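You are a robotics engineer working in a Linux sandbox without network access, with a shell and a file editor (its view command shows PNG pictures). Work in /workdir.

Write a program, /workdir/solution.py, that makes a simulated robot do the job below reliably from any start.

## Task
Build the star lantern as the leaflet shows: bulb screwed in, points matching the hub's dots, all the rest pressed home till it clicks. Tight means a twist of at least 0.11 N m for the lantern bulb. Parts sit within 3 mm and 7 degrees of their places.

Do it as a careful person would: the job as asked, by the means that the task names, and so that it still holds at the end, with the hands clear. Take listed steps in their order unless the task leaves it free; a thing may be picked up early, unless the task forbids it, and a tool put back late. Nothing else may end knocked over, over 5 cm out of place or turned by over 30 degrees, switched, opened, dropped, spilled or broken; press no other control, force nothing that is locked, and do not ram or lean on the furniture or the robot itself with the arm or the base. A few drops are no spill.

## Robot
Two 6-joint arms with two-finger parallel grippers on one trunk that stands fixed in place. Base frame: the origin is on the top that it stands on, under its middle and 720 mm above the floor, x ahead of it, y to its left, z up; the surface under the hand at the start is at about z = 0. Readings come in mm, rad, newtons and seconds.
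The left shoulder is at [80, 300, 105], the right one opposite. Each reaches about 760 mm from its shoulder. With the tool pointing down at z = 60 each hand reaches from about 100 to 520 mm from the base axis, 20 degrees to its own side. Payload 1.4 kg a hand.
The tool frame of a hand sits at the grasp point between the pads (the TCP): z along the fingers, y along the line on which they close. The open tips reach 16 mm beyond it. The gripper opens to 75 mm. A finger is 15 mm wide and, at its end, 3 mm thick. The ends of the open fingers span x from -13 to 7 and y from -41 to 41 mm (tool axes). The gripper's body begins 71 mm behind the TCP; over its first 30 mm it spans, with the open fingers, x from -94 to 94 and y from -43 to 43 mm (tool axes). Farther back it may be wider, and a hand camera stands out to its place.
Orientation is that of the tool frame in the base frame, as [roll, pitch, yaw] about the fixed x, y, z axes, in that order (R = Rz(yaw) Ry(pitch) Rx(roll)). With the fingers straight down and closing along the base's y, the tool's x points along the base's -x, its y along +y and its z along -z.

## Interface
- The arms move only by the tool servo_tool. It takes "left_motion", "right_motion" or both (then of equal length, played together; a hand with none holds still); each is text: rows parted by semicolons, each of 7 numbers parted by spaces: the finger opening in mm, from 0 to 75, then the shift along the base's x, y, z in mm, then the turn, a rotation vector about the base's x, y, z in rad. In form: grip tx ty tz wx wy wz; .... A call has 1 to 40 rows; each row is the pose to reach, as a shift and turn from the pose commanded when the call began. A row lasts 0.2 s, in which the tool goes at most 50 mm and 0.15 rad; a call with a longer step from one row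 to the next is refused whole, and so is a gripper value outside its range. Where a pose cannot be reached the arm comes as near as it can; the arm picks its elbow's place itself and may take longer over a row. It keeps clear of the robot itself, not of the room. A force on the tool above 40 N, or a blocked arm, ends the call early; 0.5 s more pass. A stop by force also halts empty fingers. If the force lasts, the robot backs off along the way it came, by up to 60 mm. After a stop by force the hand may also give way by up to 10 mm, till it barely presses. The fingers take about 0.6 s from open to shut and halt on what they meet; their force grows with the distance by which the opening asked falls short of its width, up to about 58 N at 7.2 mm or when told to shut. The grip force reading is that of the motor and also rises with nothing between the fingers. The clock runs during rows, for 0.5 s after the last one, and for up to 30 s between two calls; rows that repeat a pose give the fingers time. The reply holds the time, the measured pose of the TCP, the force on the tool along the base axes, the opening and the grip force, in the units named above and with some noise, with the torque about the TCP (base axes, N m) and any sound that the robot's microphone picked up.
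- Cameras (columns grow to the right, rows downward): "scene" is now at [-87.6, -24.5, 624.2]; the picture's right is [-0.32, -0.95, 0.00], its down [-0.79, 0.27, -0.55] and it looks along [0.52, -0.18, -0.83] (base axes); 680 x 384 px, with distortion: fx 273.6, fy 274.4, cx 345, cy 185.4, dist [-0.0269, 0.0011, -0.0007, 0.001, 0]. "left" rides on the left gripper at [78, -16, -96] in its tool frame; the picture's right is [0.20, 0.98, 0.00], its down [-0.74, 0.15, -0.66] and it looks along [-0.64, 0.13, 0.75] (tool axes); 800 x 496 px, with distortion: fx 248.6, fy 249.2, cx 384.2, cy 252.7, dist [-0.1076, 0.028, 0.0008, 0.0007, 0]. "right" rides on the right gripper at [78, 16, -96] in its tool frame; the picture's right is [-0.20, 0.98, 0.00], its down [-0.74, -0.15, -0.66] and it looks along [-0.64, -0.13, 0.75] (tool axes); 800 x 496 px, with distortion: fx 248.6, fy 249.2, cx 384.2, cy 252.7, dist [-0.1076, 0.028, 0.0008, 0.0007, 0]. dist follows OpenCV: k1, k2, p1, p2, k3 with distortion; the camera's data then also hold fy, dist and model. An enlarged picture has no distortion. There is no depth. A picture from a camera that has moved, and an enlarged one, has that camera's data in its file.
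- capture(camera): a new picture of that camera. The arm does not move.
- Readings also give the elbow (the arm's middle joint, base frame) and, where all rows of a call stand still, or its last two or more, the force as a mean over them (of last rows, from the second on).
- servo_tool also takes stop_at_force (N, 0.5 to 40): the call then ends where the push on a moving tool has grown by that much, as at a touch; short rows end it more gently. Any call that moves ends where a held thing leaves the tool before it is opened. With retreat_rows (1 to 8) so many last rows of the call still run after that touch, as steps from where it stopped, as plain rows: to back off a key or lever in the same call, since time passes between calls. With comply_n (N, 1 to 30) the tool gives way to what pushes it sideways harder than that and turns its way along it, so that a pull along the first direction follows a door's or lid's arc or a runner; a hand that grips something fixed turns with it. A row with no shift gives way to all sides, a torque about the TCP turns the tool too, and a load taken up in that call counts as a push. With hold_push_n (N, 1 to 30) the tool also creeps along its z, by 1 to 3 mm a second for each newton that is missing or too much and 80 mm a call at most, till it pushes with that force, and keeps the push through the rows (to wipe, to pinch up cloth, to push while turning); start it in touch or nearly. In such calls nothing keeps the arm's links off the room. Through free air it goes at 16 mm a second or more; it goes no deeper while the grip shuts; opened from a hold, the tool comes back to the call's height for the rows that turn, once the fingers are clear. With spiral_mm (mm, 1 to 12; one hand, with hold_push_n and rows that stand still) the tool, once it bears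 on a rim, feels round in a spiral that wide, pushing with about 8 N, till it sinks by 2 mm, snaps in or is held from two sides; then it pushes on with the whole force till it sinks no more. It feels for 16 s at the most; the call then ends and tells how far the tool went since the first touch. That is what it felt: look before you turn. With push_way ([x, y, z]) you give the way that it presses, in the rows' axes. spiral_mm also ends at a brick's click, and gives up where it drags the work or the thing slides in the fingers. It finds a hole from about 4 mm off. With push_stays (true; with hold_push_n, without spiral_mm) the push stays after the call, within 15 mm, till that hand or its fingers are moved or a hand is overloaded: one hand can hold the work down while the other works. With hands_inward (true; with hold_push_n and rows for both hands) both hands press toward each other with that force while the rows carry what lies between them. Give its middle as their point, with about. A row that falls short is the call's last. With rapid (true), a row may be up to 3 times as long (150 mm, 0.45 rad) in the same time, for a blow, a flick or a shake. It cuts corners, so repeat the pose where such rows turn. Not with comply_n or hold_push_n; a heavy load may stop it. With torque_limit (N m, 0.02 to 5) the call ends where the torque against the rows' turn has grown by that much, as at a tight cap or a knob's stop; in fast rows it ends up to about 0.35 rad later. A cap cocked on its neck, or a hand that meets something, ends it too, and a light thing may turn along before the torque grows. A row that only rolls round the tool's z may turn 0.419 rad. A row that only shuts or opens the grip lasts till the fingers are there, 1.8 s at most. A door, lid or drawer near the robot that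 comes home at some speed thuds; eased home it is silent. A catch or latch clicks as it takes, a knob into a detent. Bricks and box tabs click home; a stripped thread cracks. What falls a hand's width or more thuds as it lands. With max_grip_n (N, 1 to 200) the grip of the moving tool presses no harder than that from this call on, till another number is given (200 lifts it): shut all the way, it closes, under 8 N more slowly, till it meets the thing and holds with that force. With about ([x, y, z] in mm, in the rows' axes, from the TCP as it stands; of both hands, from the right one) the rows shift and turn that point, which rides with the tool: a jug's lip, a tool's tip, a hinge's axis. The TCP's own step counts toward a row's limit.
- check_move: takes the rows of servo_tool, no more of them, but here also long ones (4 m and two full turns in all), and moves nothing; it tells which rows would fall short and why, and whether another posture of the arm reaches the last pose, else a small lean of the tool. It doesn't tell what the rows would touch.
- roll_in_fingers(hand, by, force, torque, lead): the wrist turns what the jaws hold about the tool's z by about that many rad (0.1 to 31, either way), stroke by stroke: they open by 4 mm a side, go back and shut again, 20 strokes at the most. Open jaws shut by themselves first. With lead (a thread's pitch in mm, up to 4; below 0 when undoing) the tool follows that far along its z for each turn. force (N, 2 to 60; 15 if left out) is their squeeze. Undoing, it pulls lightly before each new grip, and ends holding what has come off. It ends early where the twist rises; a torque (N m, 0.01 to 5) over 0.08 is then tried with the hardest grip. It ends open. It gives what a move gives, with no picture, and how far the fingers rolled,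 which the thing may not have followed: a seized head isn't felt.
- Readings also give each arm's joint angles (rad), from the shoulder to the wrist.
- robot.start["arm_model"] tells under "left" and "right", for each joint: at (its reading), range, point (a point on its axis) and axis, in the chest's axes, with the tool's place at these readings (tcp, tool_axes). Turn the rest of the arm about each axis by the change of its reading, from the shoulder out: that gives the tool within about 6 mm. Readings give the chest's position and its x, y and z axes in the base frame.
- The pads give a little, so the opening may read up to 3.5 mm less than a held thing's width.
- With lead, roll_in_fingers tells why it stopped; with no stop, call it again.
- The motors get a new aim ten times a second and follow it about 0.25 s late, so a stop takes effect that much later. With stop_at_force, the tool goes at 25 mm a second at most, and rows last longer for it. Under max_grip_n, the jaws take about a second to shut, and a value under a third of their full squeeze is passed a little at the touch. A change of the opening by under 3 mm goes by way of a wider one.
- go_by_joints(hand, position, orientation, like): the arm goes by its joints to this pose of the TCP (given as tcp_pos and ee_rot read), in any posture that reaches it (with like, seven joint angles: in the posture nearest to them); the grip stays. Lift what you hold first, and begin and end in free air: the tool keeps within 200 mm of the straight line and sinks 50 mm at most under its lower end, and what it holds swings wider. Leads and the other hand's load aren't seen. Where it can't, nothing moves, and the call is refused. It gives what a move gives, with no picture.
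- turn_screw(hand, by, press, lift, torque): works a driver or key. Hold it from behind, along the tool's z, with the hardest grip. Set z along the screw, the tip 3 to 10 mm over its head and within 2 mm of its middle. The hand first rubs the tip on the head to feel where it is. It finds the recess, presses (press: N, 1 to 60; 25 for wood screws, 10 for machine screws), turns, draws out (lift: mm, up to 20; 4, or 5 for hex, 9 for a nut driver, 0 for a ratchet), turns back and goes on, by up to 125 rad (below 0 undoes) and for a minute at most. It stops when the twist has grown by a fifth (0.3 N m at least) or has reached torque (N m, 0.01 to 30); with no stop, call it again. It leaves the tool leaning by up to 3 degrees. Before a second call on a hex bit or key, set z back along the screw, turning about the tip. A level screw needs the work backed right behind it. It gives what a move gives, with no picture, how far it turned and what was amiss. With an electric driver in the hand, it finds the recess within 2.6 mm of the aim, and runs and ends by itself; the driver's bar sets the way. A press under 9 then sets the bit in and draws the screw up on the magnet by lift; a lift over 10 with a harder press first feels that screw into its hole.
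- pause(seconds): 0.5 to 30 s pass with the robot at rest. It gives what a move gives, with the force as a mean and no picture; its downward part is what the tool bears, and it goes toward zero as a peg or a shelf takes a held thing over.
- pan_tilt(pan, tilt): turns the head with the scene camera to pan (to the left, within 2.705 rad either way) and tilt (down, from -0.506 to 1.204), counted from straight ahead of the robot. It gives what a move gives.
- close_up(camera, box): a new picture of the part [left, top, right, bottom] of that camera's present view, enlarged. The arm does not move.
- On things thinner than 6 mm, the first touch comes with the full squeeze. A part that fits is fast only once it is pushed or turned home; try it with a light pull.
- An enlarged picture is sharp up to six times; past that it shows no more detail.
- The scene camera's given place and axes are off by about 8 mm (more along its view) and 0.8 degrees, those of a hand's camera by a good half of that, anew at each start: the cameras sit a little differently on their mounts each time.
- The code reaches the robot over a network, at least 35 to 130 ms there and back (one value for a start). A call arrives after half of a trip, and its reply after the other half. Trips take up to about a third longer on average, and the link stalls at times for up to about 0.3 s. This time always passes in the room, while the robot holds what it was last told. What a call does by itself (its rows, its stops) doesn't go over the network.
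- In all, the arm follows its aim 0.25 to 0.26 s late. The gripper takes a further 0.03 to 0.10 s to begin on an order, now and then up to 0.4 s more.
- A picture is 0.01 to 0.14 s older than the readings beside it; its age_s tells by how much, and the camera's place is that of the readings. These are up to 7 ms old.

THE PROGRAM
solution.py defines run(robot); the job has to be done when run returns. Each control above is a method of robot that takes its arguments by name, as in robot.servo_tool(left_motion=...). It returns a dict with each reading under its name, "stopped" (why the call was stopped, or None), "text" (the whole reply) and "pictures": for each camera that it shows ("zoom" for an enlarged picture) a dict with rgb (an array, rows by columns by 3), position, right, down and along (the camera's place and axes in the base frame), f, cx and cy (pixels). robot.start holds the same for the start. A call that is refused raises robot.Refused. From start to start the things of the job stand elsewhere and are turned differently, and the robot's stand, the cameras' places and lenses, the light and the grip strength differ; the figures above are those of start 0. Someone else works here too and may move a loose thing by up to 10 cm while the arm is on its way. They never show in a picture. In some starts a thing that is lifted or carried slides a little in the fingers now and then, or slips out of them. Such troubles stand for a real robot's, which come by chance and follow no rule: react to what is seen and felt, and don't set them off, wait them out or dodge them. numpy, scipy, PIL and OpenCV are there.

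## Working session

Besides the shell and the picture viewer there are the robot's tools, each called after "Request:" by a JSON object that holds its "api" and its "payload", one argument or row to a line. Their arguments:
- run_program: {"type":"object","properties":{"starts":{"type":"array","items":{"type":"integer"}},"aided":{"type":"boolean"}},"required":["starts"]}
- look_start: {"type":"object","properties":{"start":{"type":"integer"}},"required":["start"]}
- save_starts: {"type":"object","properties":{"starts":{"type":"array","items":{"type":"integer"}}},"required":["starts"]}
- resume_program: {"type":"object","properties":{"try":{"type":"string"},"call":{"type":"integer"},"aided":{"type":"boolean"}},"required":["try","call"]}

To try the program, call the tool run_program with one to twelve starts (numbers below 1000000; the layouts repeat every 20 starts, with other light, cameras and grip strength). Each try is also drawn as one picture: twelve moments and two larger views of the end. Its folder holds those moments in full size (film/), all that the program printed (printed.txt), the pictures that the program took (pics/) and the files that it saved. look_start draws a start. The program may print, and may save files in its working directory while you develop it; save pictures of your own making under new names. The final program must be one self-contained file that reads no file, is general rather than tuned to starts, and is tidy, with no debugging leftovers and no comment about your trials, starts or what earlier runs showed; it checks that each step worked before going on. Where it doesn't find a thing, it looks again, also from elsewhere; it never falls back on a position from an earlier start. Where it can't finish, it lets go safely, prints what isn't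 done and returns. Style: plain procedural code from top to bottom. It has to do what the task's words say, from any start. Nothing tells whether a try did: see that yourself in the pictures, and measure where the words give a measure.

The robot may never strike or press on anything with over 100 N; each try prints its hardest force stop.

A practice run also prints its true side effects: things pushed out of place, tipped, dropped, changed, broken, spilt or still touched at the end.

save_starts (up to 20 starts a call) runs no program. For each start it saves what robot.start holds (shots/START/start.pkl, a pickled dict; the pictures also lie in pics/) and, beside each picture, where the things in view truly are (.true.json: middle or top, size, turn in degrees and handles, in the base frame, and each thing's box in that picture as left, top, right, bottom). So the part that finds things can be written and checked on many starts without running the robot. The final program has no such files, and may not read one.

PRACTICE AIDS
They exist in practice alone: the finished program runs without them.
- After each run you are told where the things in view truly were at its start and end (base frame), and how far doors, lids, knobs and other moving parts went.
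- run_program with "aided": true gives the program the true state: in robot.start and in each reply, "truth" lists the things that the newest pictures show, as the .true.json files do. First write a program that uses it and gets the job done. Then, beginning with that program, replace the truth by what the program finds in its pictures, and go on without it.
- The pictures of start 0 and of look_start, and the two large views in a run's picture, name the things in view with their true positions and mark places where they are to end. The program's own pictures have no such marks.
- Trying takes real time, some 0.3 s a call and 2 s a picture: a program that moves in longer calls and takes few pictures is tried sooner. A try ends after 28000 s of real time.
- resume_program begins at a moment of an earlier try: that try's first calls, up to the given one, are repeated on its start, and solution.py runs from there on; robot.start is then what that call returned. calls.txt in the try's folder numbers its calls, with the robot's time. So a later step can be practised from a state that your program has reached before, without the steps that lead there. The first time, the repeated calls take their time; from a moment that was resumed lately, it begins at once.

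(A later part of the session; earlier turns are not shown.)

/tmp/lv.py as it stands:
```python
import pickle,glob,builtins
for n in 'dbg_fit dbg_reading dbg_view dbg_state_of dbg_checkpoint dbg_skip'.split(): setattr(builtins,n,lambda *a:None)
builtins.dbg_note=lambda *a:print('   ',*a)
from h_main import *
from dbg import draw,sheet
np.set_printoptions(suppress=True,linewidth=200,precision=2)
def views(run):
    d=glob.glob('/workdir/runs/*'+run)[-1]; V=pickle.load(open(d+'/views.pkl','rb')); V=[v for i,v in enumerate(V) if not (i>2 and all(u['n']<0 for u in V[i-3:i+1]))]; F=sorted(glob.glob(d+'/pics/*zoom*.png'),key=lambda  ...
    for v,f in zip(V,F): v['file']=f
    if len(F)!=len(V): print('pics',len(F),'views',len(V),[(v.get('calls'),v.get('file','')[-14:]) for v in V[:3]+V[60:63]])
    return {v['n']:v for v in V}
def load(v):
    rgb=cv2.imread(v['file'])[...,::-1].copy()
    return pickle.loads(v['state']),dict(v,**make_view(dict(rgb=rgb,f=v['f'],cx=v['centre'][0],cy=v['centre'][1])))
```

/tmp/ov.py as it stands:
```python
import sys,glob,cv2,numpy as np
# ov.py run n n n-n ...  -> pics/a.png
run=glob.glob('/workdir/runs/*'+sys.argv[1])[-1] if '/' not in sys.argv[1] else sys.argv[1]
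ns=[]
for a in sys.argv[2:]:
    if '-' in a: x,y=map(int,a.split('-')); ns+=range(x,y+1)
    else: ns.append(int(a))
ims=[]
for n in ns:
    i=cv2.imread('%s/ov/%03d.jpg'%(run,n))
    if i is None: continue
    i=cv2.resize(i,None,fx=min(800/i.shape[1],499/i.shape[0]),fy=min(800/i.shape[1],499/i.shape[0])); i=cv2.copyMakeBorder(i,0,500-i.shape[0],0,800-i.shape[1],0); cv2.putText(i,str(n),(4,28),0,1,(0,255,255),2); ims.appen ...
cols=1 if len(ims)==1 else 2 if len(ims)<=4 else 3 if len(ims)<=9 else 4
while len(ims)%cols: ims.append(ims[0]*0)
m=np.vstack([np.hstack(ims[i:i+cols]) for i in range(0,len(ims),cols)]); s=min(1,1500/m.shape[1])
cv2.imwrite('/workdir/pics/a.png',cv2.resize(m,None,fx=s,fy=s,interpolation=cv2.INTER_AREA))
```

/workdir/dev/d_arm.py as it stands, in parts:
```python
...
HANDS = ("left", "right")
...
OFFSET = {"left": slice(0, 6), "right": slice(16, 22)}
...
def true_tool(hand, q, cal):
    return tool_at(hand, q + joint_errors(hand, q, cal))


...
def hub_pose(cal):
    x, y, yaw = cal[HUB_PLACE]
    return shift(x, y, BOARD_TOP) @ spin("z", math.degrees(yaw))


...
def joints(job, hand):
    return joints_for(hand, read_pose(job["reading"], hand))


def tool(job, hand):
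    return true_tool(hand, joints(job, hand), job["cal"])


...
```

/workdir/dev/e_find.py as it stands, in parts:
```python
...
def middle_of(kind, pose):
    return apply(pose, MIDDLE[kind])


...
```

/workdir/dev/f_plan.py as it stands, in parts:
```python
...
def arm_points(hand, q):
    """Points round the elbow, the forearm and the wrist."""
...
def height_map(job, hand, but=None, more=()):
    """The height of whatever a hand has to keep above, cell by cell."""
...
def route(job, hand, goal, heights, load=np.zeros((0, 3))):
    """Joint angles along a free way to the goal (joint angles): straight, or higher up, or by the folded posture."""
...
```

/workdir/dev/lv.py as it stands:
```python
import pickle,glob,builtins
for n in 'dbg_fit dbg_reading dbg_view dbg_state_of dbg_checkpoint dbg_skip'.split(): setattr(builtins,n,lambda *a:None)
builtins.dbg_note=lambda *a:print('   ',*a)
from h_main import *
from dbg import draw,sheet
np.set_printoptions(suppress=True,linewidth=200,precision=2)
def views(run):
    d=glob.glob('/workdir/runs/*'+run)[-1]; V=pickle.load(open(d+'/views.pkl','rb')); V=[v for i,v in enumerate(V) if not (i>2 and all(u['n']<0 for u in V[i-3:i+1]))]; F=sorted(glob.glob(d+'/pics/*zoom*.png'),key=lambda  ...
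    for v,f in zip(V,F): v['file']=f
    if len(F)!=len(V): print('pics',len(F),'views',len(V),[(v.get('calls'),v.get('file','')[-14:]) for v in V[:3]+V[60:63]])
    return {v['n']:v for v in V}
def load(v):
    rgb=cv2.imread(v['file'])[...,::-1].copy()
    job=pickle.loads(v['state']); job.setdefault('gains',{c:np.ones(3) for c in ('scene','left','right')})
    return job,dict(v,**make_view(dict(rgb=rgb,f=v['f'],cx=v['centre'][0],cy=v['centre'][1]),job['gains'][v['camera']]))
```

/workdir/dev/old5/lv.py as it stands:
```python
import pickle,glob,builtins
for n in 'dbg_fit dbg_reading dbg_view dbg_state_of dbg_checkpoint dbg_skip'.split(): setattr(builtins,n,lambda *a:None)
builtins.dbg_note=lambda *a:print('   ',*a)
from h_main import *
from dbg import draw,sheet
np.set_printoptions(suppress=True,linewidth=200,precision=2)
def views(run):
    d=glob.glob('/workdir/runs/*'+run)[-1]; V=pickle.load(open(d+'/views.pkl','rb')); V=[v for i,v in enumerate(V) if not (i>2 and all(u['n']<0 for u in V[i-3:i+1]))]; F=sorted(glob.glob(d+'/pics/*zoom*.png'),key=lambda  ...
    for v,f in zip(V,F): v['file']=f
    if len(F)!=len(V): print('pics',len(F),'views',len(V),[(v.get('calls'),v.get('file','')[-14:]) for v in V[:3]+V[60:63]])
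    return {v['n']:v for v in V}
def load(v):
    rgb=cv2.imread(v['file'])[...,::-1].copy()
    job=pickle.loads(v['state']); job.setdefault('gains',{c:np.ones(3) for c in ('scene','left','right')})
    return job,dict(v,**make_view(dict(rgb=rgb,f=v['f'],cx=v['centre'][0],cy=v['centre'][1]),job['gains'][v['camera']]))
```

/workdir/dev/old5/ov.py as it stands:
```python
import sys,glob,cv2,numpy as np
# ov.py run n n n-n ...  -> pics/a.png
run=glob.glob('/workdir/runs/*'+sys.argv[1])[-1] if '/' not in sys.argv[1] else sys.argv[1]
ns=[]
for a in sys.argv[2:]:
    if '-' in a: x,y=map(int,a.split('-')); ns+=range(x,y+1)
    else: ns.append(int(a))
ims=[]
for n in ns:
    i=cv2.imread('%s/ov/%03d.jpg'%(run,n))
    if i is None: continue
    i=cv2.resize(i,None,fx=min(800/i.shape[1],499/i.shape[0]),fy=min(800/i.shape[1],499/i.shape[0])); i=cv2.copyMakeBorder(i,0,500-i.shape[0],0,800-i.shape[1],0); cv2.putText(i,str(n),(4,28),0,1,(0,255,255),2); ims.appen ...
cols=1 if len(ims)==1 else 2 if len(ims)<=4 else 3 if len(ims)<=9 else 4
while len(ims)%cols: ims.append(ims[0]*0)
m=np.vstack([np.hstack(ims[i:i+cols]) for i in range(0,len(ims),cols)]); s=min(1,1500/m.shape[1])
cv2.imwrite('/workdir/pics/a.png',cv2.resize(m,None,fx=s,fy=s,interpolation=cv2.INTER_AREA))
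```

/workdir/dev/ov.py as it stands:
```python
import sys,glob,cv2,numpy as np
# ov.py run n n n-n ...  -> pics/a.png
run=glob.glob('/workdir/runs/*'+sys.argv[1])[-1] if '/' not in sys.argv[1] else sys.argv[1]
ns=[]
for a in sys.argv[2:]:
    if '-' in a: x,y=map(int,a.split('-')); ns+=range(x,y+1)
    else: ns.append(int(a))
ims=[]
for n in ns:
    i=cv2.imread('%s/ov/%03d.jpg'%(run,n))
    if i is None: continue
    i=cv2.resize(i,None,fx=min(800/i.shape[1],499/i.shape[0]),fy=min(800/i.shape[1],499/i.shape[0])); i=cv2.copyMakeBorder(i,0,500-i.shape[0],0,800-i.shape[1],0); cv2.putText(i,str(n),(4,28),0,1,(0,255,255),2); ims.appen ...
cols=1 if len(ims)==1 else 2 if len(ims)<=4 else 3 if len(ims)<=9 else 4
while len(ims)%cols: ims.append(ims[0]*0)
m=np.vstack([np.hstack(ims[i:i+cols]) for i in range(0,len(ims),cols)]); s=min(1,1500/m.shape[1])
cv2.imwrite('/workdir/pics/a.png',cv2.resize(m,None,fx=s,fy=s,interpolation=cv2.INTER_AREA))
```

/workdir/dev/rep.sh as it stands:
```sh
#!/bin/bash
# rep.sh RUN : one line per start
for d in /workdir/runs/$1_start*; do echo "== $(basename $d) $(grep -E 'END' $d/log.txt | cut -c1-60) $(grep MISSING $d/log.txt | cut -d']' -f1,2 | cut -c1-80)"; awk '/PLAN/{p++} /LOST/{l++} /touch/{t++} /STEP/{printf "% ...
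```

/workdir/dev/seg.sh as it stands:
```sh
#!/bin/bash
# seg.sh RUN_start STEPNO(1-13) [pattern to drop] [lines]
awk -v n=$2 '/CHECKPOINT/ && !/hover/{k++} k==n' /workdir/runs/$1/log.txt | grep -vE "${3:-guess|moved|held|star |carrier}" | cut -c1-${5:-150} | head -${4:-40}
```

```bash
cd /workdir/dev; cat > best.sh <<'EOF'
#!/bin/bash
./seg.sh $1 $2 "${3:-star |carrier}" 2000 ${5:-150} | awk '/guess/{g[++n]=$0; next} {if(n){best=""; bs=0; for(i=1;i<=n;i++){split(g[i],a,"sure "); s=a[2]+0; if(s>bs){bs=s;best=g[i]}}; print best; n=0}; print}' | head -${4:-50}
EOF
chmod +x best.sh; ./rep.sh 031 2>&1 | cut -c1-220; ./best.sh 031_start304 12; for s in 301 311; do echo == $s; grep -B9 -A6 "TEXT stopped\|TEXT [^N]" ../runs/031_start$s/log.txt | grep -v guess | cut -c1-260 | head -40; done
```

```text
== 031_start300 [607 849s p195] END real 2165 [61 62s p42] MISSING [
bulb:185s/p1/t1 batt:36s/p1/t1 batt:35s/p1/t1 red:84s/p2/t1 yell:37s/p1/t1 yell:81s/p2/t1 gree:36s/p1/t1 gree:67s/p2/t1 ring:28s/p1/t1 dome:35s/p1/t1 tass:45s/p1/t1 tass:88s/p4/t1 loop:28s/p1/t1 
== 031_start301 [751 1057s p246] END real 2462 [78 78s p48] MISSING [
bulb:163s/p1/t1 batt:36s/p1/t1 batt:80s/p4/t1 red:60s/p2/t1 yell:35s/p1/t1 yell:93s/p4/t1 gree:35s/p1/t1 gree:97s/p3/t1 ring:39s/p1/t1 dome:33s/p1/t1 tass:46s/p1/t1 tass:222s/p11/t1 loop:36s/p1/t1 
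== 031_start302 [568 751s p189] END real 1987 [71 68s p45] MISSING [
bulb:164s/p1/t1 batt:35s/p1/t1 batt:34s/p1/t1 red:55s/p2/t1 yell:33s/p1/t1 yell:33s/p1/t1 gree:31s/p1/t1 gree:39s/p1/t1 ring:34s/p1/t1 dome:35s/p1/t1 tass:78s/p2/t1 tass:70s/p2/t1 loop:38s/p1/t1 
== 031_start303 [515 688s p170] END real 1848 [58 60s p33] MISSING [
bulb:157s/p1/t1 batt:30s/p1/t1 batt:36s/p1/t1 red:32s/p1/t1 yell:36s/p1/t1 yell:36s/p1/t1 gree:31s/p1/t1 gree:69s/p2/t1 ring:28s/p1/t1 dome:31s/p1/t1 tass:40s/p1/t1 tass:70s/p2/t1 loop:27s/p1/t1 
== 031_start304 [600 808s p198] END real 2102 [58 60s p38] MISSING [
bulb:163s/p1/t1 batt:34s/p1/t1 batt:28s/p1/t1 red:68s/p2/t1 yell:33s/p1/t1 yell:58s/p2/t1 gree:38s/p1/t1 gree:28s/p1/t1 ring:34s/p1/t1 dome:31s/p1/t1 tass:58s/p2/t1 tass-FAIL:145s/p8/t1 loop:28s/p1/t1 
== 031_start305 [604 819s p214] END real 2146 [92 89s p58] MISSING [
bulb:174s/p1/t1 batt:32s/p1/t1 batt:32s/p1/t1 red:68s/p2/t1 yell:33s/p1/t1 yell:30s/p1/t1 gree:99s/p3/t1 gree:33s/p1/t1 ring:34s/p1/t1 dome:32s/p1/t1 tass:72s/p1/t2 tass:59s/p2/t1 loop:27s/p1/t1 
== 031_start306 [691 896s p234] END real 2315 [96 90s p62] MISSING [
bulb:196s/p2/t1 batt:32s/p1/t1 batt:33s/p1/t1 red:107s/p3/t1 yell:65s/p4/t1 yell:94s/p3/t1 gree:30s/p1/t1 gree:66s/p2/t1 ring:50s/p2/t1 dome:30s/p1/t1 tass:36s/p1/t1 tass:35s/p1/t1 loop:29s/p1/t1 
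== 031_start307 [539 749s p184] END real 1946 [57 58s p36] MISSING [
bulb:164s/p1/t1 batt:33s/p1/t1 batt:34s/p1/t1 red:61s/p2/t1 yell:34s/p1/t1 yell:61s/p2/t1 gree:35s/p1/t1 gree:34s/p1/t1 ring:27s/p1/t1 dome:34s/p1/t1 tass:77s/p2/t1 tass:65s/p2/t1 loop:28s/p1/t1 
== 031_start308 [562 750s p194] END real 2027 [84 90s p50] MISSING [
bulb:165s/p1/t1 batt:31s/p1/t1 batt:31s/p1/t1 red:32s/p1/t1 yell:32s/p1/t1 yell:75s/p2/t1 gree:35s/p1/t1 gree:67s/p2/t1 ring:32s/p1/t1 dome:44s/p2/t1 tass:39s/p1/t1 tass:41s/p1/t1 loop:32s/p1/t1 
== 031_start309 [615 814s p211] END real 2054 [86 90s p50] MISSING [
bulb:180s/p2/t1 batt:32s/p1/t1 batt:35s/p1/t1 red:71s/p2/t1 yell:72s/p3/t1 yell:62s/p2/t1 gree:32s/p1/t1 gree:69s/p2/t1 ring:36s/p1/t1 dome:33s/p1/t1 tass:30s/p1/t1 tass:38s/p1/t1 loop:30s/p1/t1 
== 031_start310 [662 873s p222] END real 2182 [89 91s p55] MISSING [
bulb:163s/p1/t1 batt:30s/p1/t1 batt:36s/p1/t1 red:38s/p1/t1 yell:32s/p1/t1 yell:96s/p3/t1 gree:28s/p1/t1 gree:54s/p2/t1 ring:36s/p1/t1 dome:31s/p1/t1 tass:45s/p1/t1 tass:159s/p6/t1 loop:29s/p1/t1 
== 031_start311 [710 915s p224] END real 2286 [81 82s p48] MISSING [
bulb:163s/p1/t1 batt:32s/p1/t1 batt:36s/p1/t1 red:74s/p2/t1 yell:40s/p1/t1 yell:73s/p3/t1 gree:37s/p1/t1 gree:84s/p4/t1 ring:30s/p1/t1 dome:28s/p1/t1 tass:79s/p1/t2 tass:127s/p4/t1 loop:26s/p1/t1 
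[472 631s p159] CHECKPOINT tassel real 1672
[472 631s p159] PLAN tassel right (13.7, 90, 0, 27) 0 13.8 True [ 240. -120.   25.] [0. 0. 1.]
[474 641s p160]    guess tassel score 0.82 quality 0.83 sure 0.83 [ 140.1 -284.    10.1] [0.08 0.14 0.99]
[474 641s p160] seen from above tassel (array([-1.2, -2.7, -2.2]), array([-1.6,  1.5, -0.7]), 0, np.float64(8.6), np.float64(8.1))
[475 643s p160] moved, off by [-0.1  0.5  0.2] [ 0.2  0.5 -0.2]
[476 643s p161] approach 12 quality 0.76 off [-1.7  0.1  1.6]
[479 645s p161] moved, off by [-2.   0.6  1.7] [ 0.2  0.6 -0.1]
[480 645s p162] approach 0 quality 0.76 off [-1.6 -0.1  1.3]
[481 647s p162] gripped tassel 13.1 27.2
[483 648s p163] held tassel 0.71 [ 5.6 -0.3  3. ] [  3.5 -23.2  -0.8]
[485 652s p164] held tassel 0.77 [-0.  0.  0.] [ 0.  0. -0.]
[485 652s p164] CHECKPOINT hover tassel real 1720
[486 653s p164] moved, off by [-0.2 -0.1  2.2] [0.3 0.3 0.1]
[487 653s p165] held tassel 0.76 [-0.  0.  0.] [-0. -0.  0.]
[489 655s p165] moved, off by [ 2.  -0.7  7.1] [ 0.1  0.4 -0.6]
[491 656s p166] held tassel 0.77 [-0.  0.  0.] [ 0.  0. -0.]
[491 656s p166]   >> tassel touch [-1.6  2.5 10.5] [ 0.1  0.6 -1.1] [-0.18 -0.98  0.01] 0
[491 656s p166]   >> tassel felt in [-2.9  0.5 10.5] [ 0.1  0.6 -1.1]
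[495 662s p167] held tassel 0.67 [-0. -0.  0.] [ 0. -0. -0.]
[496 663s p167] moved, off by [ 0.5  0.1 22.7] [ 0.4  0.6 -0. ]
[501 669s p168]    guess tassel score 0.70 quality 0.82 sure 0.75 [ 139.9 -282.5    9.8] [0.09 0.14 0.99]
[501 669s p168] PLAN tassel right (13.7, 90, 0, 27) 0 20.0 True [ 240. -120.   25.] [0. 0. 1.]
[502 678s p168] late [-0.003  0.028  0.013 -0.011 -0.004 -0.007]
[504 678s p169]    guess tassel score 0.80 quality 0.83 sure 0.82 [ 140.1 -282.5    9.6] [0.09 0.14 0.99]
[504 678s p169] seen from above tassel (array([ 0.3,  0. , -0.2]), array([-0.1,  0.5,  0.2]), 0, np.float64(9.0), np.float64(9.3))
[506 680s p169] moved, off by [-0.2 -0.3 -0.5] [-0.1 -0.5 -0. ]
[507 680s p170] approach 12 quality 0.74 off [-1.2  0.4  0.7]
[510 683s p170] moved, off by [-1.3  0.8  1.6] [ 0.2  0.4 -0.1]
[511 683s p171] approach 0 quality 0.77 off [0.1 0.3 2.3]
[514 686s p171] moved, off by [-1.9  0.   0.3] [ 0.   0.7 -0.4]
[515 686s p172] approach 0 quality 0.67 off [0.7 0.2 1.6]
[516 687s p172] gripped tassel 13.1 27.2
[518 688s p173] held tassel 0.64 [6.  0.2 2.5] [ -2.2 -21.9   1.5]
[520 694s p174] held tassel 0.76 [-0.  0. -0.] [-0.  0. -0.]
[520 694s p174] CHECKPOINT hover tassel real 1826
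[521 695s p174] moved, off by [ 6.2  0.6 26.7] [ 1.   1.  -1.7]
[521 695s p174]   >> tassel felt in [-6.8  1.6 36.2] [ 1.   1.  -1.7]
[525 704s p174] late [ 0.02   0.014  0.034 -0.045 -0.001  0.008]
[527 704s p175] held tassel 0.62 [-0. -0. -0.] [ 0. -0.  0.]
[529 706s p175] moved, off by [ 0.2 -0.2  3.8] [-0.5  0.3 -0.2]
[535 713s p176]    guess tassel score 0.59 quality 0.75 sure 0.66 [ 138.1 -281.4    9.9] [0.08 0.14 0.99]
[535 713s p176] PLAN tassel right (13.7, 90, 0, 27) 0 28.9 True [ 240. -120.   25.] [0. 0. 1.]
[537 721s p177]    guess tassel score 0.78 quality 0.80 sure 0.79 [ 137.9 -282.1    9.8] [0.09 0.13 0.99]
[537 721s p177] seen from above tassel (array([-0.1, -0.5, -0.4]), array([-0.3,  0.6,  0.3]), 0, np.float64(13.1), np.float64(13.2))
[539 724s p177] moved, off by [-0.   0.   0.2] [-0.2 -0.3 -0.1]
[540 724s p178] approach 12 quality 0.75 off [-2.   0.1  1.2]
[543 726s p178] moved, off by [-4.4 -1.3  1.2] [-0.4  1.5 -0.4]
[544 726s p179] approach 0 quality 0.66 off [-0.3  0.9  1.2]
[545 727s p179] gripped tassel 13.1 28.1
[547 729s p180] held tassel 0.68 [ 5.1 -0.   2.9] [ -0.  -17.4  -0.9]
== 301
[623 873s p209] seen from above tassel (array([ 2.3, -2.8,  0.1]), array([ 3.9, -0.2, -0.6]), -8, np.float64(10.3), np.float64(11.9))
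[624 875s p209] moved, off by [ 1.4 -0.6 -0.4] [-0.2 -0.1 -0.1]
[625 875s p210] approach 15 quality 0.62 off [ 0.2 -0.2  0.5]
[626 875s p210] TEXT stopped in row 2 (right hand): the force on the tool passed its limit at 40 N (the readings are from after the stop); the commanded pose is now the measured one stopped in row 2 (right hand): the force on the tool passed its limit at 40 N 
[628 878s p210] PLAN tassel right (13.7, 90, 0, 18) 0 13.3 True [ 296. -263.   25.] [0. 0. 1.]
== 311
[38 32s p26] hub left 0.63 [-0.   2.8 -0.7] [0.3 0.3 0.1]
[41 39s p27] GAINS right [0.97 1.03 1.04]
[42 39s p28] fingers right 0.86 [ -5.8  -0.7 -10.6] [0.54 0.4  0.19]
[43 39s p29] hub right 0.60 [ 4.8 11.8  4.6] [ 1.9 -1.6  1.9]
[45 42s p30] fingers right 0.85 [ -5.9  -0.4 -10.7] [0.65 0.45 0.17]
[46 42s p31] hub right 0.63 [ 0.8  0.2 -0.4] [ 0.2 -0.1  0.2]
[48 47s p32] hub right 0.71 [ 0.2 -1.2 -0.4] [ 0.3  0.1 -0.3]
[50 50s p33] hub right 0.63 [-2.6  0.7  0. ] [0.  0.4 0.2]
[71 71s p43] TEXT stopped in row 2 (right hand): the arm was blocked; the commanded pose is now the measured one the right forearm leant on something, up to 11 N | stopped in row 2 (right hand): the arm was blocked; the commanded pose is now the measured one [
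[71 72s p43] no way right [-1.04650856  0.39824076  1.38172087  1.32413692  1.54273866 -0.03372269] False
[72 72s p43] TEXT stopped in row 2 (right hand): the force on the tool passed its limit at 40 N (the readings are from after the stop); the commanded pose is now the measured one stopped in row 2 (right hand): the force on the tool passed its limit at 40 N (th
[72 73s p43] no way right [-0.61017625  0.576514    1.11664252  1.41116287  1.54273866 -0.03372269] False
[81 82s p48] STOCK dome [ 191. -340.   36.] [ 0.16 -0.01  0.99]
[81 82s p48] STOCK ring [ 395. -314.   18.] [-0.  0.  1.]
[81 82s p48] STOCK tassel [ 185. -233.   13.] [-0.03 -0.   -1.  ]
```

```bash
cd /workdir/dev; ./best.sh 031_start304 12 "star |carrier" 100 | tail -45;  python3 ov.py 031_start304 161-164 172-173 >/dev/null; grep -n "" ../runs/031_start311/calls.txt | sed -n 60,76p | cut -c1-330
```

```text
[510 683s p170] moved, off by [-1.3  0.8  1.6] [ 0.2  0.4 -0.1]
[511 683s p171] approach 0 quality 0.77 off [0.1 0.3 2.3]
[514 686s p171] moved, off by [-1.9  0.   0.3] [ 0.   0.7 -0.4]
[515 686s p172] approach 0 quality 0.67 off [0.7 0.2 1.6]
[516 687s p172] gripped tassel 13.1 27.2
[518 688s p173] held tassel 0.64 [6.  0.2 2.5] [ -2.2 -21.9   1.5]
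[520 694s p174] held tassel 0.76 [-0.  0. -0.] [-0.  0. -0.]
[520 694s p174] CHECKPOINT hover tassel real 1826
[521 695s p174] moved, off by [ 6.2  0.6 26.7] [ 1.   1.  -1.7]
[521 695s p174]   >> tassel felt in [-6.8  1.6 36.2] [ 1.   1.  -1.7]
[525 704s p174] late [ 0.02   0.014  0.034 -0.045 -0.001  0.008]
[527 704s p175] held tassel 0.62 [-0. -0. -0.] [ 0. -0.  0.]
[529 706s p175] moved, off by [ 0.2 -0.2  3.8] [-0.5  0.3 -0.2]
[535 713s p176]    guess tassel score 0.59 quality 0.75 sure 0.66 [ 138.1 -281.4    9.9] [0.08 0.14 0.99]
[535 713s p176] PLAN tassel right (13.7, 90, 0, 27) 0 28.9 True [ 240. -120.   25.] [0. 0. 1.]
[537 721s p177]    guess tassel score 0.78 quality 0.80 sure 0.79 [ 137.9 -282.1    9.8] [0.09 0.13 0.99]
[537 721s p177] seen from above tassel (array([-0.1, -0.5, -0.4]), array([-0.3,  0.6,  0.3]), 0, np.float64(13.1), np.float64(13.2))
[539 724s p177] moved, off by [-0.   0.   0.2] [-0.2 -0.3 -0.1]
[540 724s p178] approach 12 quality 0.75 off [-2.   0.1  1.2]
[543 726s p178] moved, off by [-4.4 -1.3  1.2] [-0.4  1.5 -0.4]
[544 726s p179] approach 0 quality 0.66 off [-0.3  0.9  1.2]
[545 727s p179] gripped tassel 13.1 28.1
[547 729s p180] held tassel 0.68 [ 5.1 -0.   2.9] [ -0.  -17.4  -0.9]
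[549 732s p181] held tassel 0.78 [-0. -0. -0.] [-0.  0.  0.]
[549 732s p181] CHECKPOINT hover tassel real 1915
[550 734s p181] moved, off by [ 4.3  0.8 17.3] [ 1.5  0.5 -1.1]
[550 734s p181]   >> tassel felt in [-5.4  0.3 26.8] [ 1.5  0.5 -1.1]
[554 739s p182] held tassel 0.68 [-0.  0.  0.] [ 0. -0. -0.]
[556 741s p182] moved, off by [-0.3 -0.   2.3] [-0.2  0.  -0.1]
[561 747s p183]    guess tassel score 0.70 quality 0.82 sure 0.76 [ 134.3 -283.5    9.3] [0.1  0.42 0.9 ]
[561 747s p183] PLAN tassel right (13.7, 90, 0, 54) 0 36.0 False [ 399. -297.   18.] [0.1 0.9 0.5]
[563 755s p184]    guess tassel score 0.73 quality 0.84 sure 0.78 [ 134.9 -283.4    9.7] [0.09 0.44 0.89]
[563 755s p184] seen from above tassel (array([ 0.2, -0. ,  0.3]), array([ 0.3, -1.1,  0.1]), 0, np.float64(15.9), np.float64(15.8))
[564 756s p184] moved, off by [-0.1  0.3 -1.4] [-0.3  0.1 -0.1]
[565 756s p185] approach 12 quality 0.75 off [-0.3 -0.3 -0.6]
[566 757s p185] moved, off by [-0.4 -0.9 -0.5] [-0.2  0.1  0.1]
[568 758s p186] PLAN tassel right (13.7, 90, 0, 54) 0 38.4 False [ 399. -297.   18.] [0.1 0.9 0.5]
[570 766s p187]    guess tassel score 0.81 quality 0.78 sure 0.79 [ 129.  -283.9    8.7] [0.12 0.87 0.48]
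[570 766s p187] seen from above tassel None
[570 766s p187] NO PLAN tassel [(array([ 129., -284.,    9.]), array([0.12, 0.87, 0.48]))]
[572 770s p188]    guess tassel score 0.83 quality 0.72 sure 0.77 [ 129.2 -285.1    8.1] [0.12 0.87 0.47]
[572 770s p188] NO PLAN tassel [(array([ 129., -285.,    8.]), array([0.12, 0.87, 0.47]))]
[575 776s p189]    guess tassel score 0.72 quality 0.56 sure 0.64 [ 130.  -284.4    8.8] [0.11 0.88 0.46]
[575 776s p189] NO PLAN tassel [(array([ 130., -284.,    9.]), array([0.11, 0.88, 0.46]))]
[575 776s p189] STEP tassel False 145s
60:60 60.6 s close_up
61:61 62.5 s pan_tilt
62:62 62.5 s close_up
63:63 64.7 s pan_tilt
64:64 64.7 s close_up
65:65 67.0 s pan_tilt
66:66 67.1 s close_up
67:67 69.2 s pan_tilt
68:68 69.3 s close_up
69:69 71.0 s servo_tool
70:70 71.0 s close_up
71:71 72.1 s servo_tool
72:72 73.1 s servo_tool
73:73 75.9 s servo_tool
74:74 76.1 s close_up
75:75 77.8 s servo_tool
76:76 77.8 s close_up
```

View /workdir/pics/a.png

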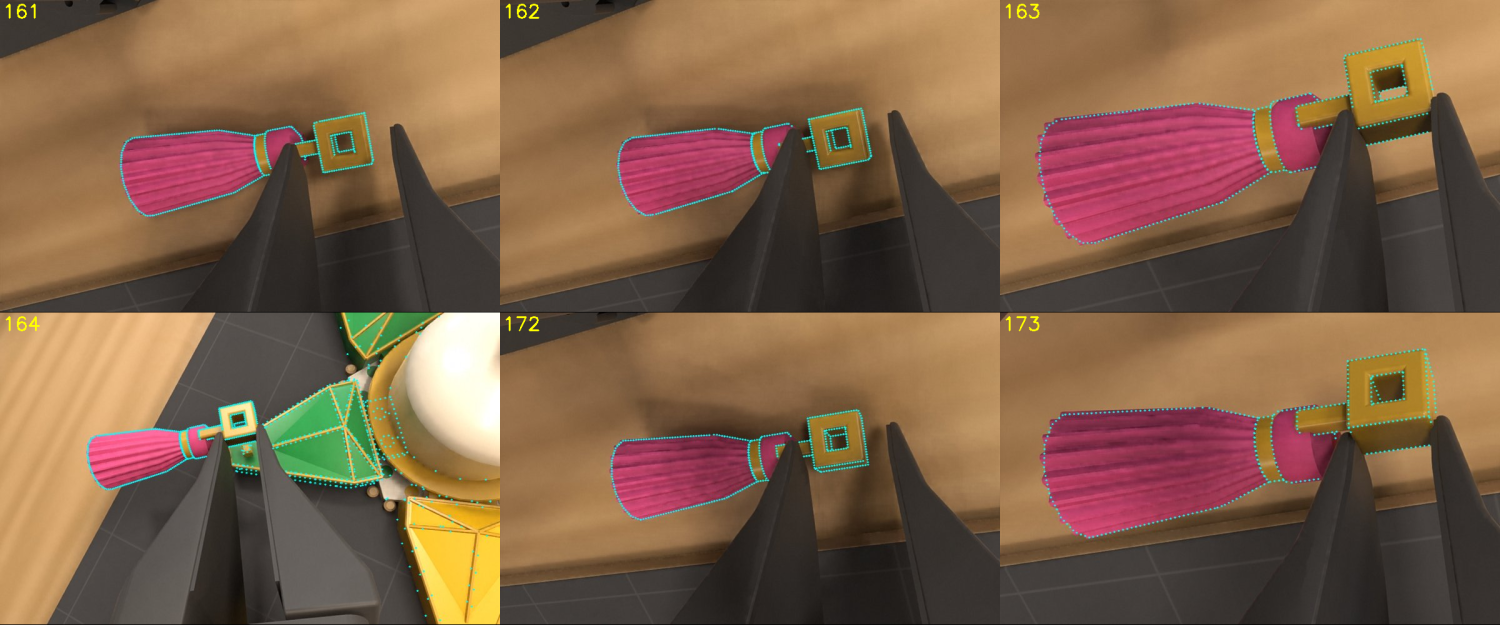

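```bash
cd /workdir/dev; ./r <<'EOF'
from lv import *
V=views('031_start311')
for n in (42,43,44):
    job,v=load(V[n]); print(n,v['camera'],V[n]['calls'],{h:(joints(job,h).round(2),tool(job,h)[:3,3].round()) for h in HANDS}, job['reading']['right_elbow'])
print([(p['kind'],middle_of(p['kind'],p['pose']).round()) for p in job['parts']]); print(hub_pose(job['cal'])[:3,3], job['right']['parking'])
V=views('031_start301')
job,v=load(V[210]); T=tool(job,'right'); print(T.round(2), joints(job,'right'))
p=[p for p in job['parts'] if p['state']=='loose']; print([(q['kind'],middle_of(q['kind'],q['pose']).round(),q['pose'][2,:3]) for q in p])
EOF
./best.sh 031_start301 12 "star |carrier|moved" 90 | cut -c1-170; python3 ov.py 031_start301 209-212 >/dev/null
```

```text
42 scene 68 {'left': (array([ 0.8 , -0.27,  1.76,  1.37,  1.57, -0.  ]), array([206., 449., 194.])), 'right': (array([-1.2 , -0.26,  1.75,  1.35,  1.56, -0.  ]), array([ 135., -497.,  195.]))} [43.0, -257.0, 361.0]
43 right 70 {'left': (array([ 0.8 , -0.27,  1.76,  1.37,  1.57, -0.  ]), array([205., 449., 194.])), 'right': (array([-1.48,  0.32,  1.5 ,  1.3 ,  1.56, -0.03]), array([  87., -608.,  113.]))} [70.0, -402.9, 355.0]
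44 right 74 {'left': (array([ 0.8 , -0.27,  1.76,  1.37,  1.57, -0.  ]), array([206., 449., 194.])), 'right': (array([-0.18,  0.58,  1.12,  1.4 ,  1.54, -0.02]), array([ 424., -365.,  113.]))} [221.0, -329.1, 326.9]
[('dome', array([ 191., -340.,   36.])), ('ring', array([ 395., -314.,   18.])), ('tassel', array([ 185., -233.,   13.])), ('battery', array([ 488., -180.,   24.])), ('battery', array([ 471., -208.,   24.])), ('bulb', array([ 235., -503.,   17.])), ('red point', array([449., 229.,  22.])), ('green point', array([137., 150.,  13.])), ('yellow point', array([458.,  53.,  22.])), ('yellow point', array([319., 291.,  19.])), ('tassel', array([260., -62.,  18.])), ('loop', array([ 267., -429.,   30.]))]
[ 375.49 -102.3     9.  ] [-1.2  -0.25  1.75  1.35  1.57  0.  ]
[[  0.65  -0.46   0.61 250.15]
 [ -0.76  -0.34   0.55   4.26]
 [ -0.05  -0.82  -0.57  37.81]
 [  0.     0.     0.     1.  ]] [ 1.31  0.05  2.61 -0.35  2.05 -1.13]
[('tassel', array([291.,  -1.,  19.]), array([0.07, 0.89, 0.45])), ('loop', array([ 289., -523.,   32.]), array([ 0.  , -0.03,  1.  ]))]
[590 794s p199] CHECKPOINT tassel real 1987
[590 794s p199] PLAN tassel right (22.4, -60, 0, 0) 0 20.3 False [313. -16.  18.] [0.1 0.9 0.5]
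[592 803s p200]    guess tassel score 0.78 quality 0.75 sure 0.76 [ 203.7 -230.6    6.8] [0.1  0.88 0.46]
[592 803s p200] seen from above tassel None
[592 803s p200] PLAN tassel right (22.4, -60, 180, 25) 0 24.1 False [363.  12.  18.] [0.1 0.9 0.5]
[595 817s p201]    guess tassel score 0.81 quality 0.75 sure 0.78 [ 206.3 -231.9    8.2] [0.11 0.88 0.46]
[595 817s p201] seen from above tassel None
[595 817s p201] PLAN tassel right (22.4, -60, 180, 0) 0 18.0 False [273.  24.  18.] [0.1 0.9 0.5]
[597 826s p202]    guess tassel score 0.77 quality 0.65 sure 0.71 [ 205.6 -233.     7.9] [0.1  0.89 0.44]
[597 826s p202] seen from above tassel None
[597 826s p202] PLAN tassel right (22.4, -45, 0, 25) 0 27.9 False [273.  24.  18.] [0.1 0.9 0.5]
[600 839s p203]    guess tassel score 0.81 quality 0.73 sure 0.77 [ 204.1 -228.9    6.9] [0.13 0.89 0.44]
[600 839s p203] seen from above tassel (array([-1.9,  4.5,  0. ]), array([-1.8, -0.7, -0.5]), 0, np.float64(6.5), np.float64(6.4))
[602 841s p204] approach 22 quality 0.74 off [ 1.4 -0.5 -0.7]
[606 844s p205] approach 0 quality 0.75 off [-1.9  1.4 -0. ]
[607 845s p205] gripped tassel 21.5 29.7
[609 846s p206] held tassel 0.76 [-0.8  0.3  1.7] [ 0.7 -0.1  2.1]
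[611 849s p207] held tassel 0.64 [0. 0. 0.] [ 0. -0.  0.]
[619 858s p208]    guess tassel score 0.81 quality 0.76 sure 0.78 [288.6   1.   18.5] [0.12 0.87 0.48]
[619 858s p208] PLAN tassel right (13.7, 0, 180, -12) -8 12.4 True [ 296. -263.   25.] [0. 0. 1.]
[621 872s p208] late [-0.001  0.006 -0.019  0.027 -0.003  0.005]
[623 873s p209]    guess tassel score 0.85 quality 0.68 sure 0.76 [290.9  -1.5  19. ] [0.07 0.89 0.45]
[623 873s p209] seen from above tassel (array([ 2.3, -2.8,  0.1]), array([ 3.9, -0.2, -0.6]), -8, np.float64(10.3), np.float64(11.9))
[625 875s p210] approach 15 quality 0.62 off [ 0.2 -0.2  0.5]
[626 875s p210] TEXT stopped in row 2 (right hand): the force on the tool passed its limit at 40 N (the readings are from after the stop); the command
[628 878s p210] PLAN tassel right (13.7, 90, 0, 18) 0 13.3 True [ 296. -263.   25.] [0. 0. 1.]
[630 888s p211]    guess tassel score 0.80 quality 0.70 sure 0.75 [291.1  -2.5  19.9] [0.06 0.88 0.46]
[630 888s p211] seen from above tassel (array([-2. , -2.5,  2.3]), array([1.8, 0.9, 4.2]), 0, np.float64(7.7), np.float64(7.7))
[632 890s p212] approach 12 quality 0.63 off [0.9 0.4 1.9]
[636 892s p213] approach 0 quality 0.63 off [-1.   2.1  5.7]
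[640 895s p214] approach 0 quality 0.65 off [0.  1.6 6.9]
[644 898s p215] approach 0 quality 0.62 off [-1.3  0.8  5.9]
[646 901s p215] PLAN tassel right (13.7, 0, 180, -12) -8 9.0 True [ 296. -263.   25.] [0. 0. 1.]
[647 911s p215] late [ 0.001  0.021 -0.028  0.029  0.001  0.032]
[649 912s p216]    guess tassel score 0.88 quality 0.71 sure 0.79 [288.8   0.5  20.1] [0.08 0.9  0.44]
[649 912s p216] seen from above tassel (array([-12.9,  -1.4,  -2.2]), array([ 11.1, -20.2,   1.3]), 0, np.float64(11.0), np.float64(8.4))
[649 912s p216] PLAN tassel right (13.7, 0, 180, -12) 0 11.6 True [ 296. -263.   25.] [0. 0. 1.]
[649 912s p216] no way right [ 1.44539196  0.20138081  2.32002128 -0.06941445  2.50029943 -0.8097602 ] True
[649 912s p216] PLAN tassel right (13.7, 90, 0, 27) 0 15.8 True [ 296. -263.   25.] [0. 0. 1.]
[651 929s p217]    guess tassel score 0.81 quality 0.66 sure 0.73 [288.7  -0.7  21.1] [0.04 0.89 0.45]
[651 929s p217] seen from above tassel (array([-1.1, -2.7,  2.3]), array([1.6, 1. , 2.6]), 0, np.float64(11.7), np.float64(6.8))
[655 932s p218] approach 12 quality 0.66 off [-4.5 -0.8  1.8]
[659 935s p219] approach 0 quality 0.66 off [-0.7 -1.   4.3]
[663 938s p220] approach 0 quality 0.62 off [-0.3 -1.1  4.4]
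[667 940s p221] approach 0 quality 0.62 off [ 0.6 -1.2  4.8]
[668 942s p221] PLAN tassel left (22.4, -60, 0, 0) 0 16.4 False [302.  27.  18.] [0.1 0.9 0.5]
[670 957s p221] late [ 0.011  0.015 -0.027  0.019 -0.009 -0.005]
[672 958s p222]    guess tassel score 0.85 quality 0.73 sure 0.79 [287.1   1.   18.2] [0.09 0.88 0.46]
[672 958s p222] seen from above tassel (array([-9.9,  0.1, -1. ]), array([ 3.9, -2. ,  0.5]), 0, np.float64(0.2), np.float64(0.4))
[674 959s p223] approach 21 quality 0.68 off [ 0.  -1.  -0.8]
[676 960s p224] approach 0 quality 0.69 off [ 0.1 -0.8 -0.8]
[677 962s p224] gripped tassel 20.9 28.1
[679 963s p225] held tassel 0.70 [-0.6  0.1 -1. ] [ 0.4  0.2 -0.8]
[681 966s p226] held tassel 0.68 [ 0. -0.  0.] [-0.  0. -0.]
[687 973s p227]    guess tassel score 0.85 quality 0.66 sure 0.75 [290.7   0.9  19.4] [0.07 0.88 0.47]
[687 973s p227] PLAN tassel right (13.7, 0, 180, -12) -8 10.6 True [ 296. -263.   25.] [0. 0. 1.]
[690 989s p228]    guess tassel score 0.77 quality 0.54 sure 0.65 [296.6   2.7  21.7] [0.08 0.88 0.46]
[690 989s p228] seen from above tassel (array([ 5.6,  1.8, -0.7]), array([-0.8,  0.2,  0.6]), -8, np.float64(10.1), np.float64(10.1))
[692 991s p229] approach 16 quality 0.61 off [ 1.2 -1.5  0.5]
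[696 994s p230] approach 0 quality 0.64 off [0.1 1.4 3.7]
[700 996s p231] approach 0 quality 0.58 off [0.7 2.1 1.2]
[701 997s p231] gripped tassel 13.0 27.3
[703 999s p232] held tassel 0.63 [ 1.4 -0.1 -1.8] [-1.8 -0.7  0.5]
[704 1002s p232] late [ 0.012  0.03   0.002 -0.009  0.011  0.012]
[706 1003s p233] held tassel 0.64 [-0. -0.  0.] [ 0. -0. -0.]
[706 1003s p233] CHECKPOINT hover tassel real 2372
[708 1004s p234] held tassel 0.60 [ 0. -0.  0.] [-0. -0. -0.]
[711 1007s p235] held tassel 0.61 [ 0. -0.  0.] [-0. -0. -0.]
[711 1007s p235]   >> tassel touch [-0.9  0.4  0.3] [-12.3   1.5   0. ] [-0.15 -0.99  0.  ] 12
[712 1007s p235] TEXT None heard: snap [1.7, 0.7, 2.2] [0.3, -0.9, 2.1]
[713 1012s p236] held tassel 0.60 [-0.  0.  0.] [-0.  0. -0.]
[713 1012s p236]   >> tassel felt in [-0.3  0.4 -5.5] [-0.7 -0.2 -1.1]
[718 1017s p237] RESULT tassel 0.69 0.68 [ 0.2 -0.1  0.4] [ 1.4  1.4 -0.1]
[718 1017s p237] STEP tassel True 222s
```

View /workdir/runs/031_start311/film.png

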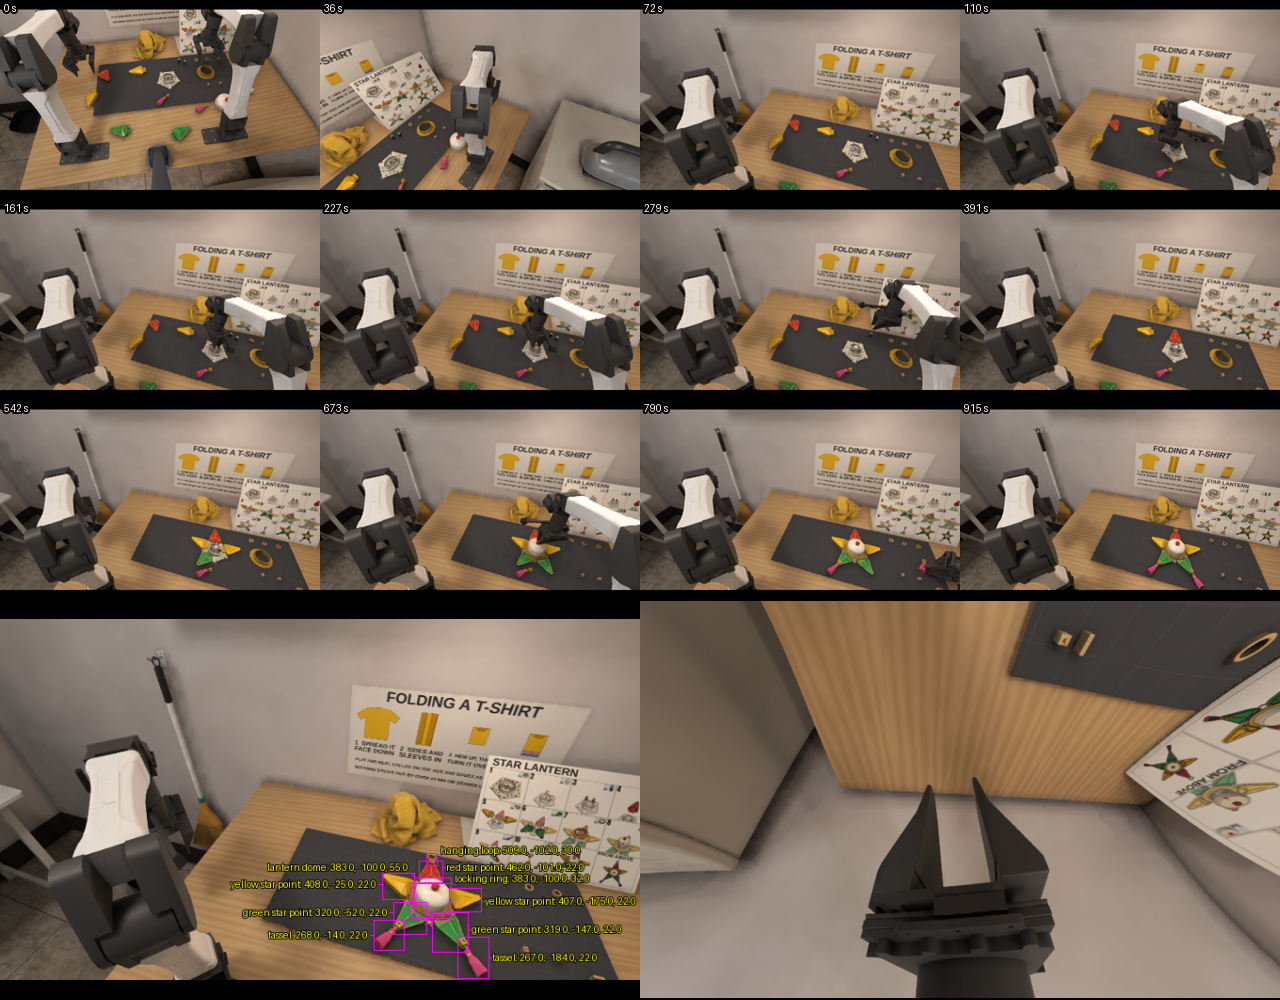

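```bash
cd /workdir/dev; ./r <<'EOF'
from lv import *
V=views('031_start311')
job,v=load(V[43])
goal=np.array([-1.04650856,0.39824076,1.38172087,1.32413692,1.54273866,-0.03372269])
print(joints(job,'right'), job['right']['lead'])
for q in route(job,'right',goal,height_map(job,'right')): print(q, true_tool('right',q,job['cal'])[:3,3], arm_points('right',q).min(0), arm_points('right',q).max(0))
print(arm_points('right',joints(job,'right')).min(0)); print(job['reading']['text'][:900]); print(np.degrees(job['cal'][OFFSET['right']]), np.degrees(job['cal'][40]))
EOF
ls ../runs/031_start311/pics | sed -n '/^06[89]\|^07[0-4]/p' | tr '\n' ' '; grep -l "leant" ../runs/*/log.txt
```

```text
[-1.48  0.32  1.5   1.3   1.56 -0.03] [-0.01  0.01 -0.01 -0.01 -0.01 -0.01]
[-1.05  0.4   1.38  1.32  1.54 -0.03] [ 225.   -585.79  115.  ] [  65.23 -682.63  224.22] [ 304.9  -349.91  356.27]
[  11.93 -714.36  221.35]
time: 71.0
left_tcp_pos: [210.3, 453.9, 196.6]
left_ee_rot: [-3.138, 0.285, -2.344]
left_ft_force: [1.4, 2.2, 2.3]
left_moment: [-0.01, 0.05, 0.02]
left_finger_gap: 69.9
left_grasp_force: 0.0
left_joint angles: [-0.799, -0.267, 0.0, 1.756, 1.368, 1.567, -0.002]
left_elbow: [26.0, 264.1, 360.1]
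right_tcp_pos: [90.9, -617.3, 112.0]
right_ee_rot: [3.128, 0.028, 1.691]
right_ft_force: [0.8, 10.1, -3.4]
right_moment: [0.06, 0.1, -0.09]
right_finger_gap: 74.9
right_grasp_force: 0.1
right_joint angles: [-1.477, 0.323, 0.0, 1.496, 1.295, 1.557, -0.026]
right_elbow: [70.0, -402.9, 355.0]
right joints allow a turn about the tool's z of: [2.094, -2.094]
chest position: [-0.1, 0.1, 105.0]
chest axes: [[1.0, 0.0, 0.0], [0.0, 1.0, 0.0], [0.0, 0.0, 1.0]]
head pan, tilt: [0.293, 0.665]
[-0.04 -0.04  0.28  1.85  1.6   1.93] -0.4297122689939
070_zoom.json 070_zoom.png 072_zoom.json 072_zoom.png 074_zoom.json 074_zoom.png ../runs/016_start11/log.txt
../runs/031_start311/log.txt
```

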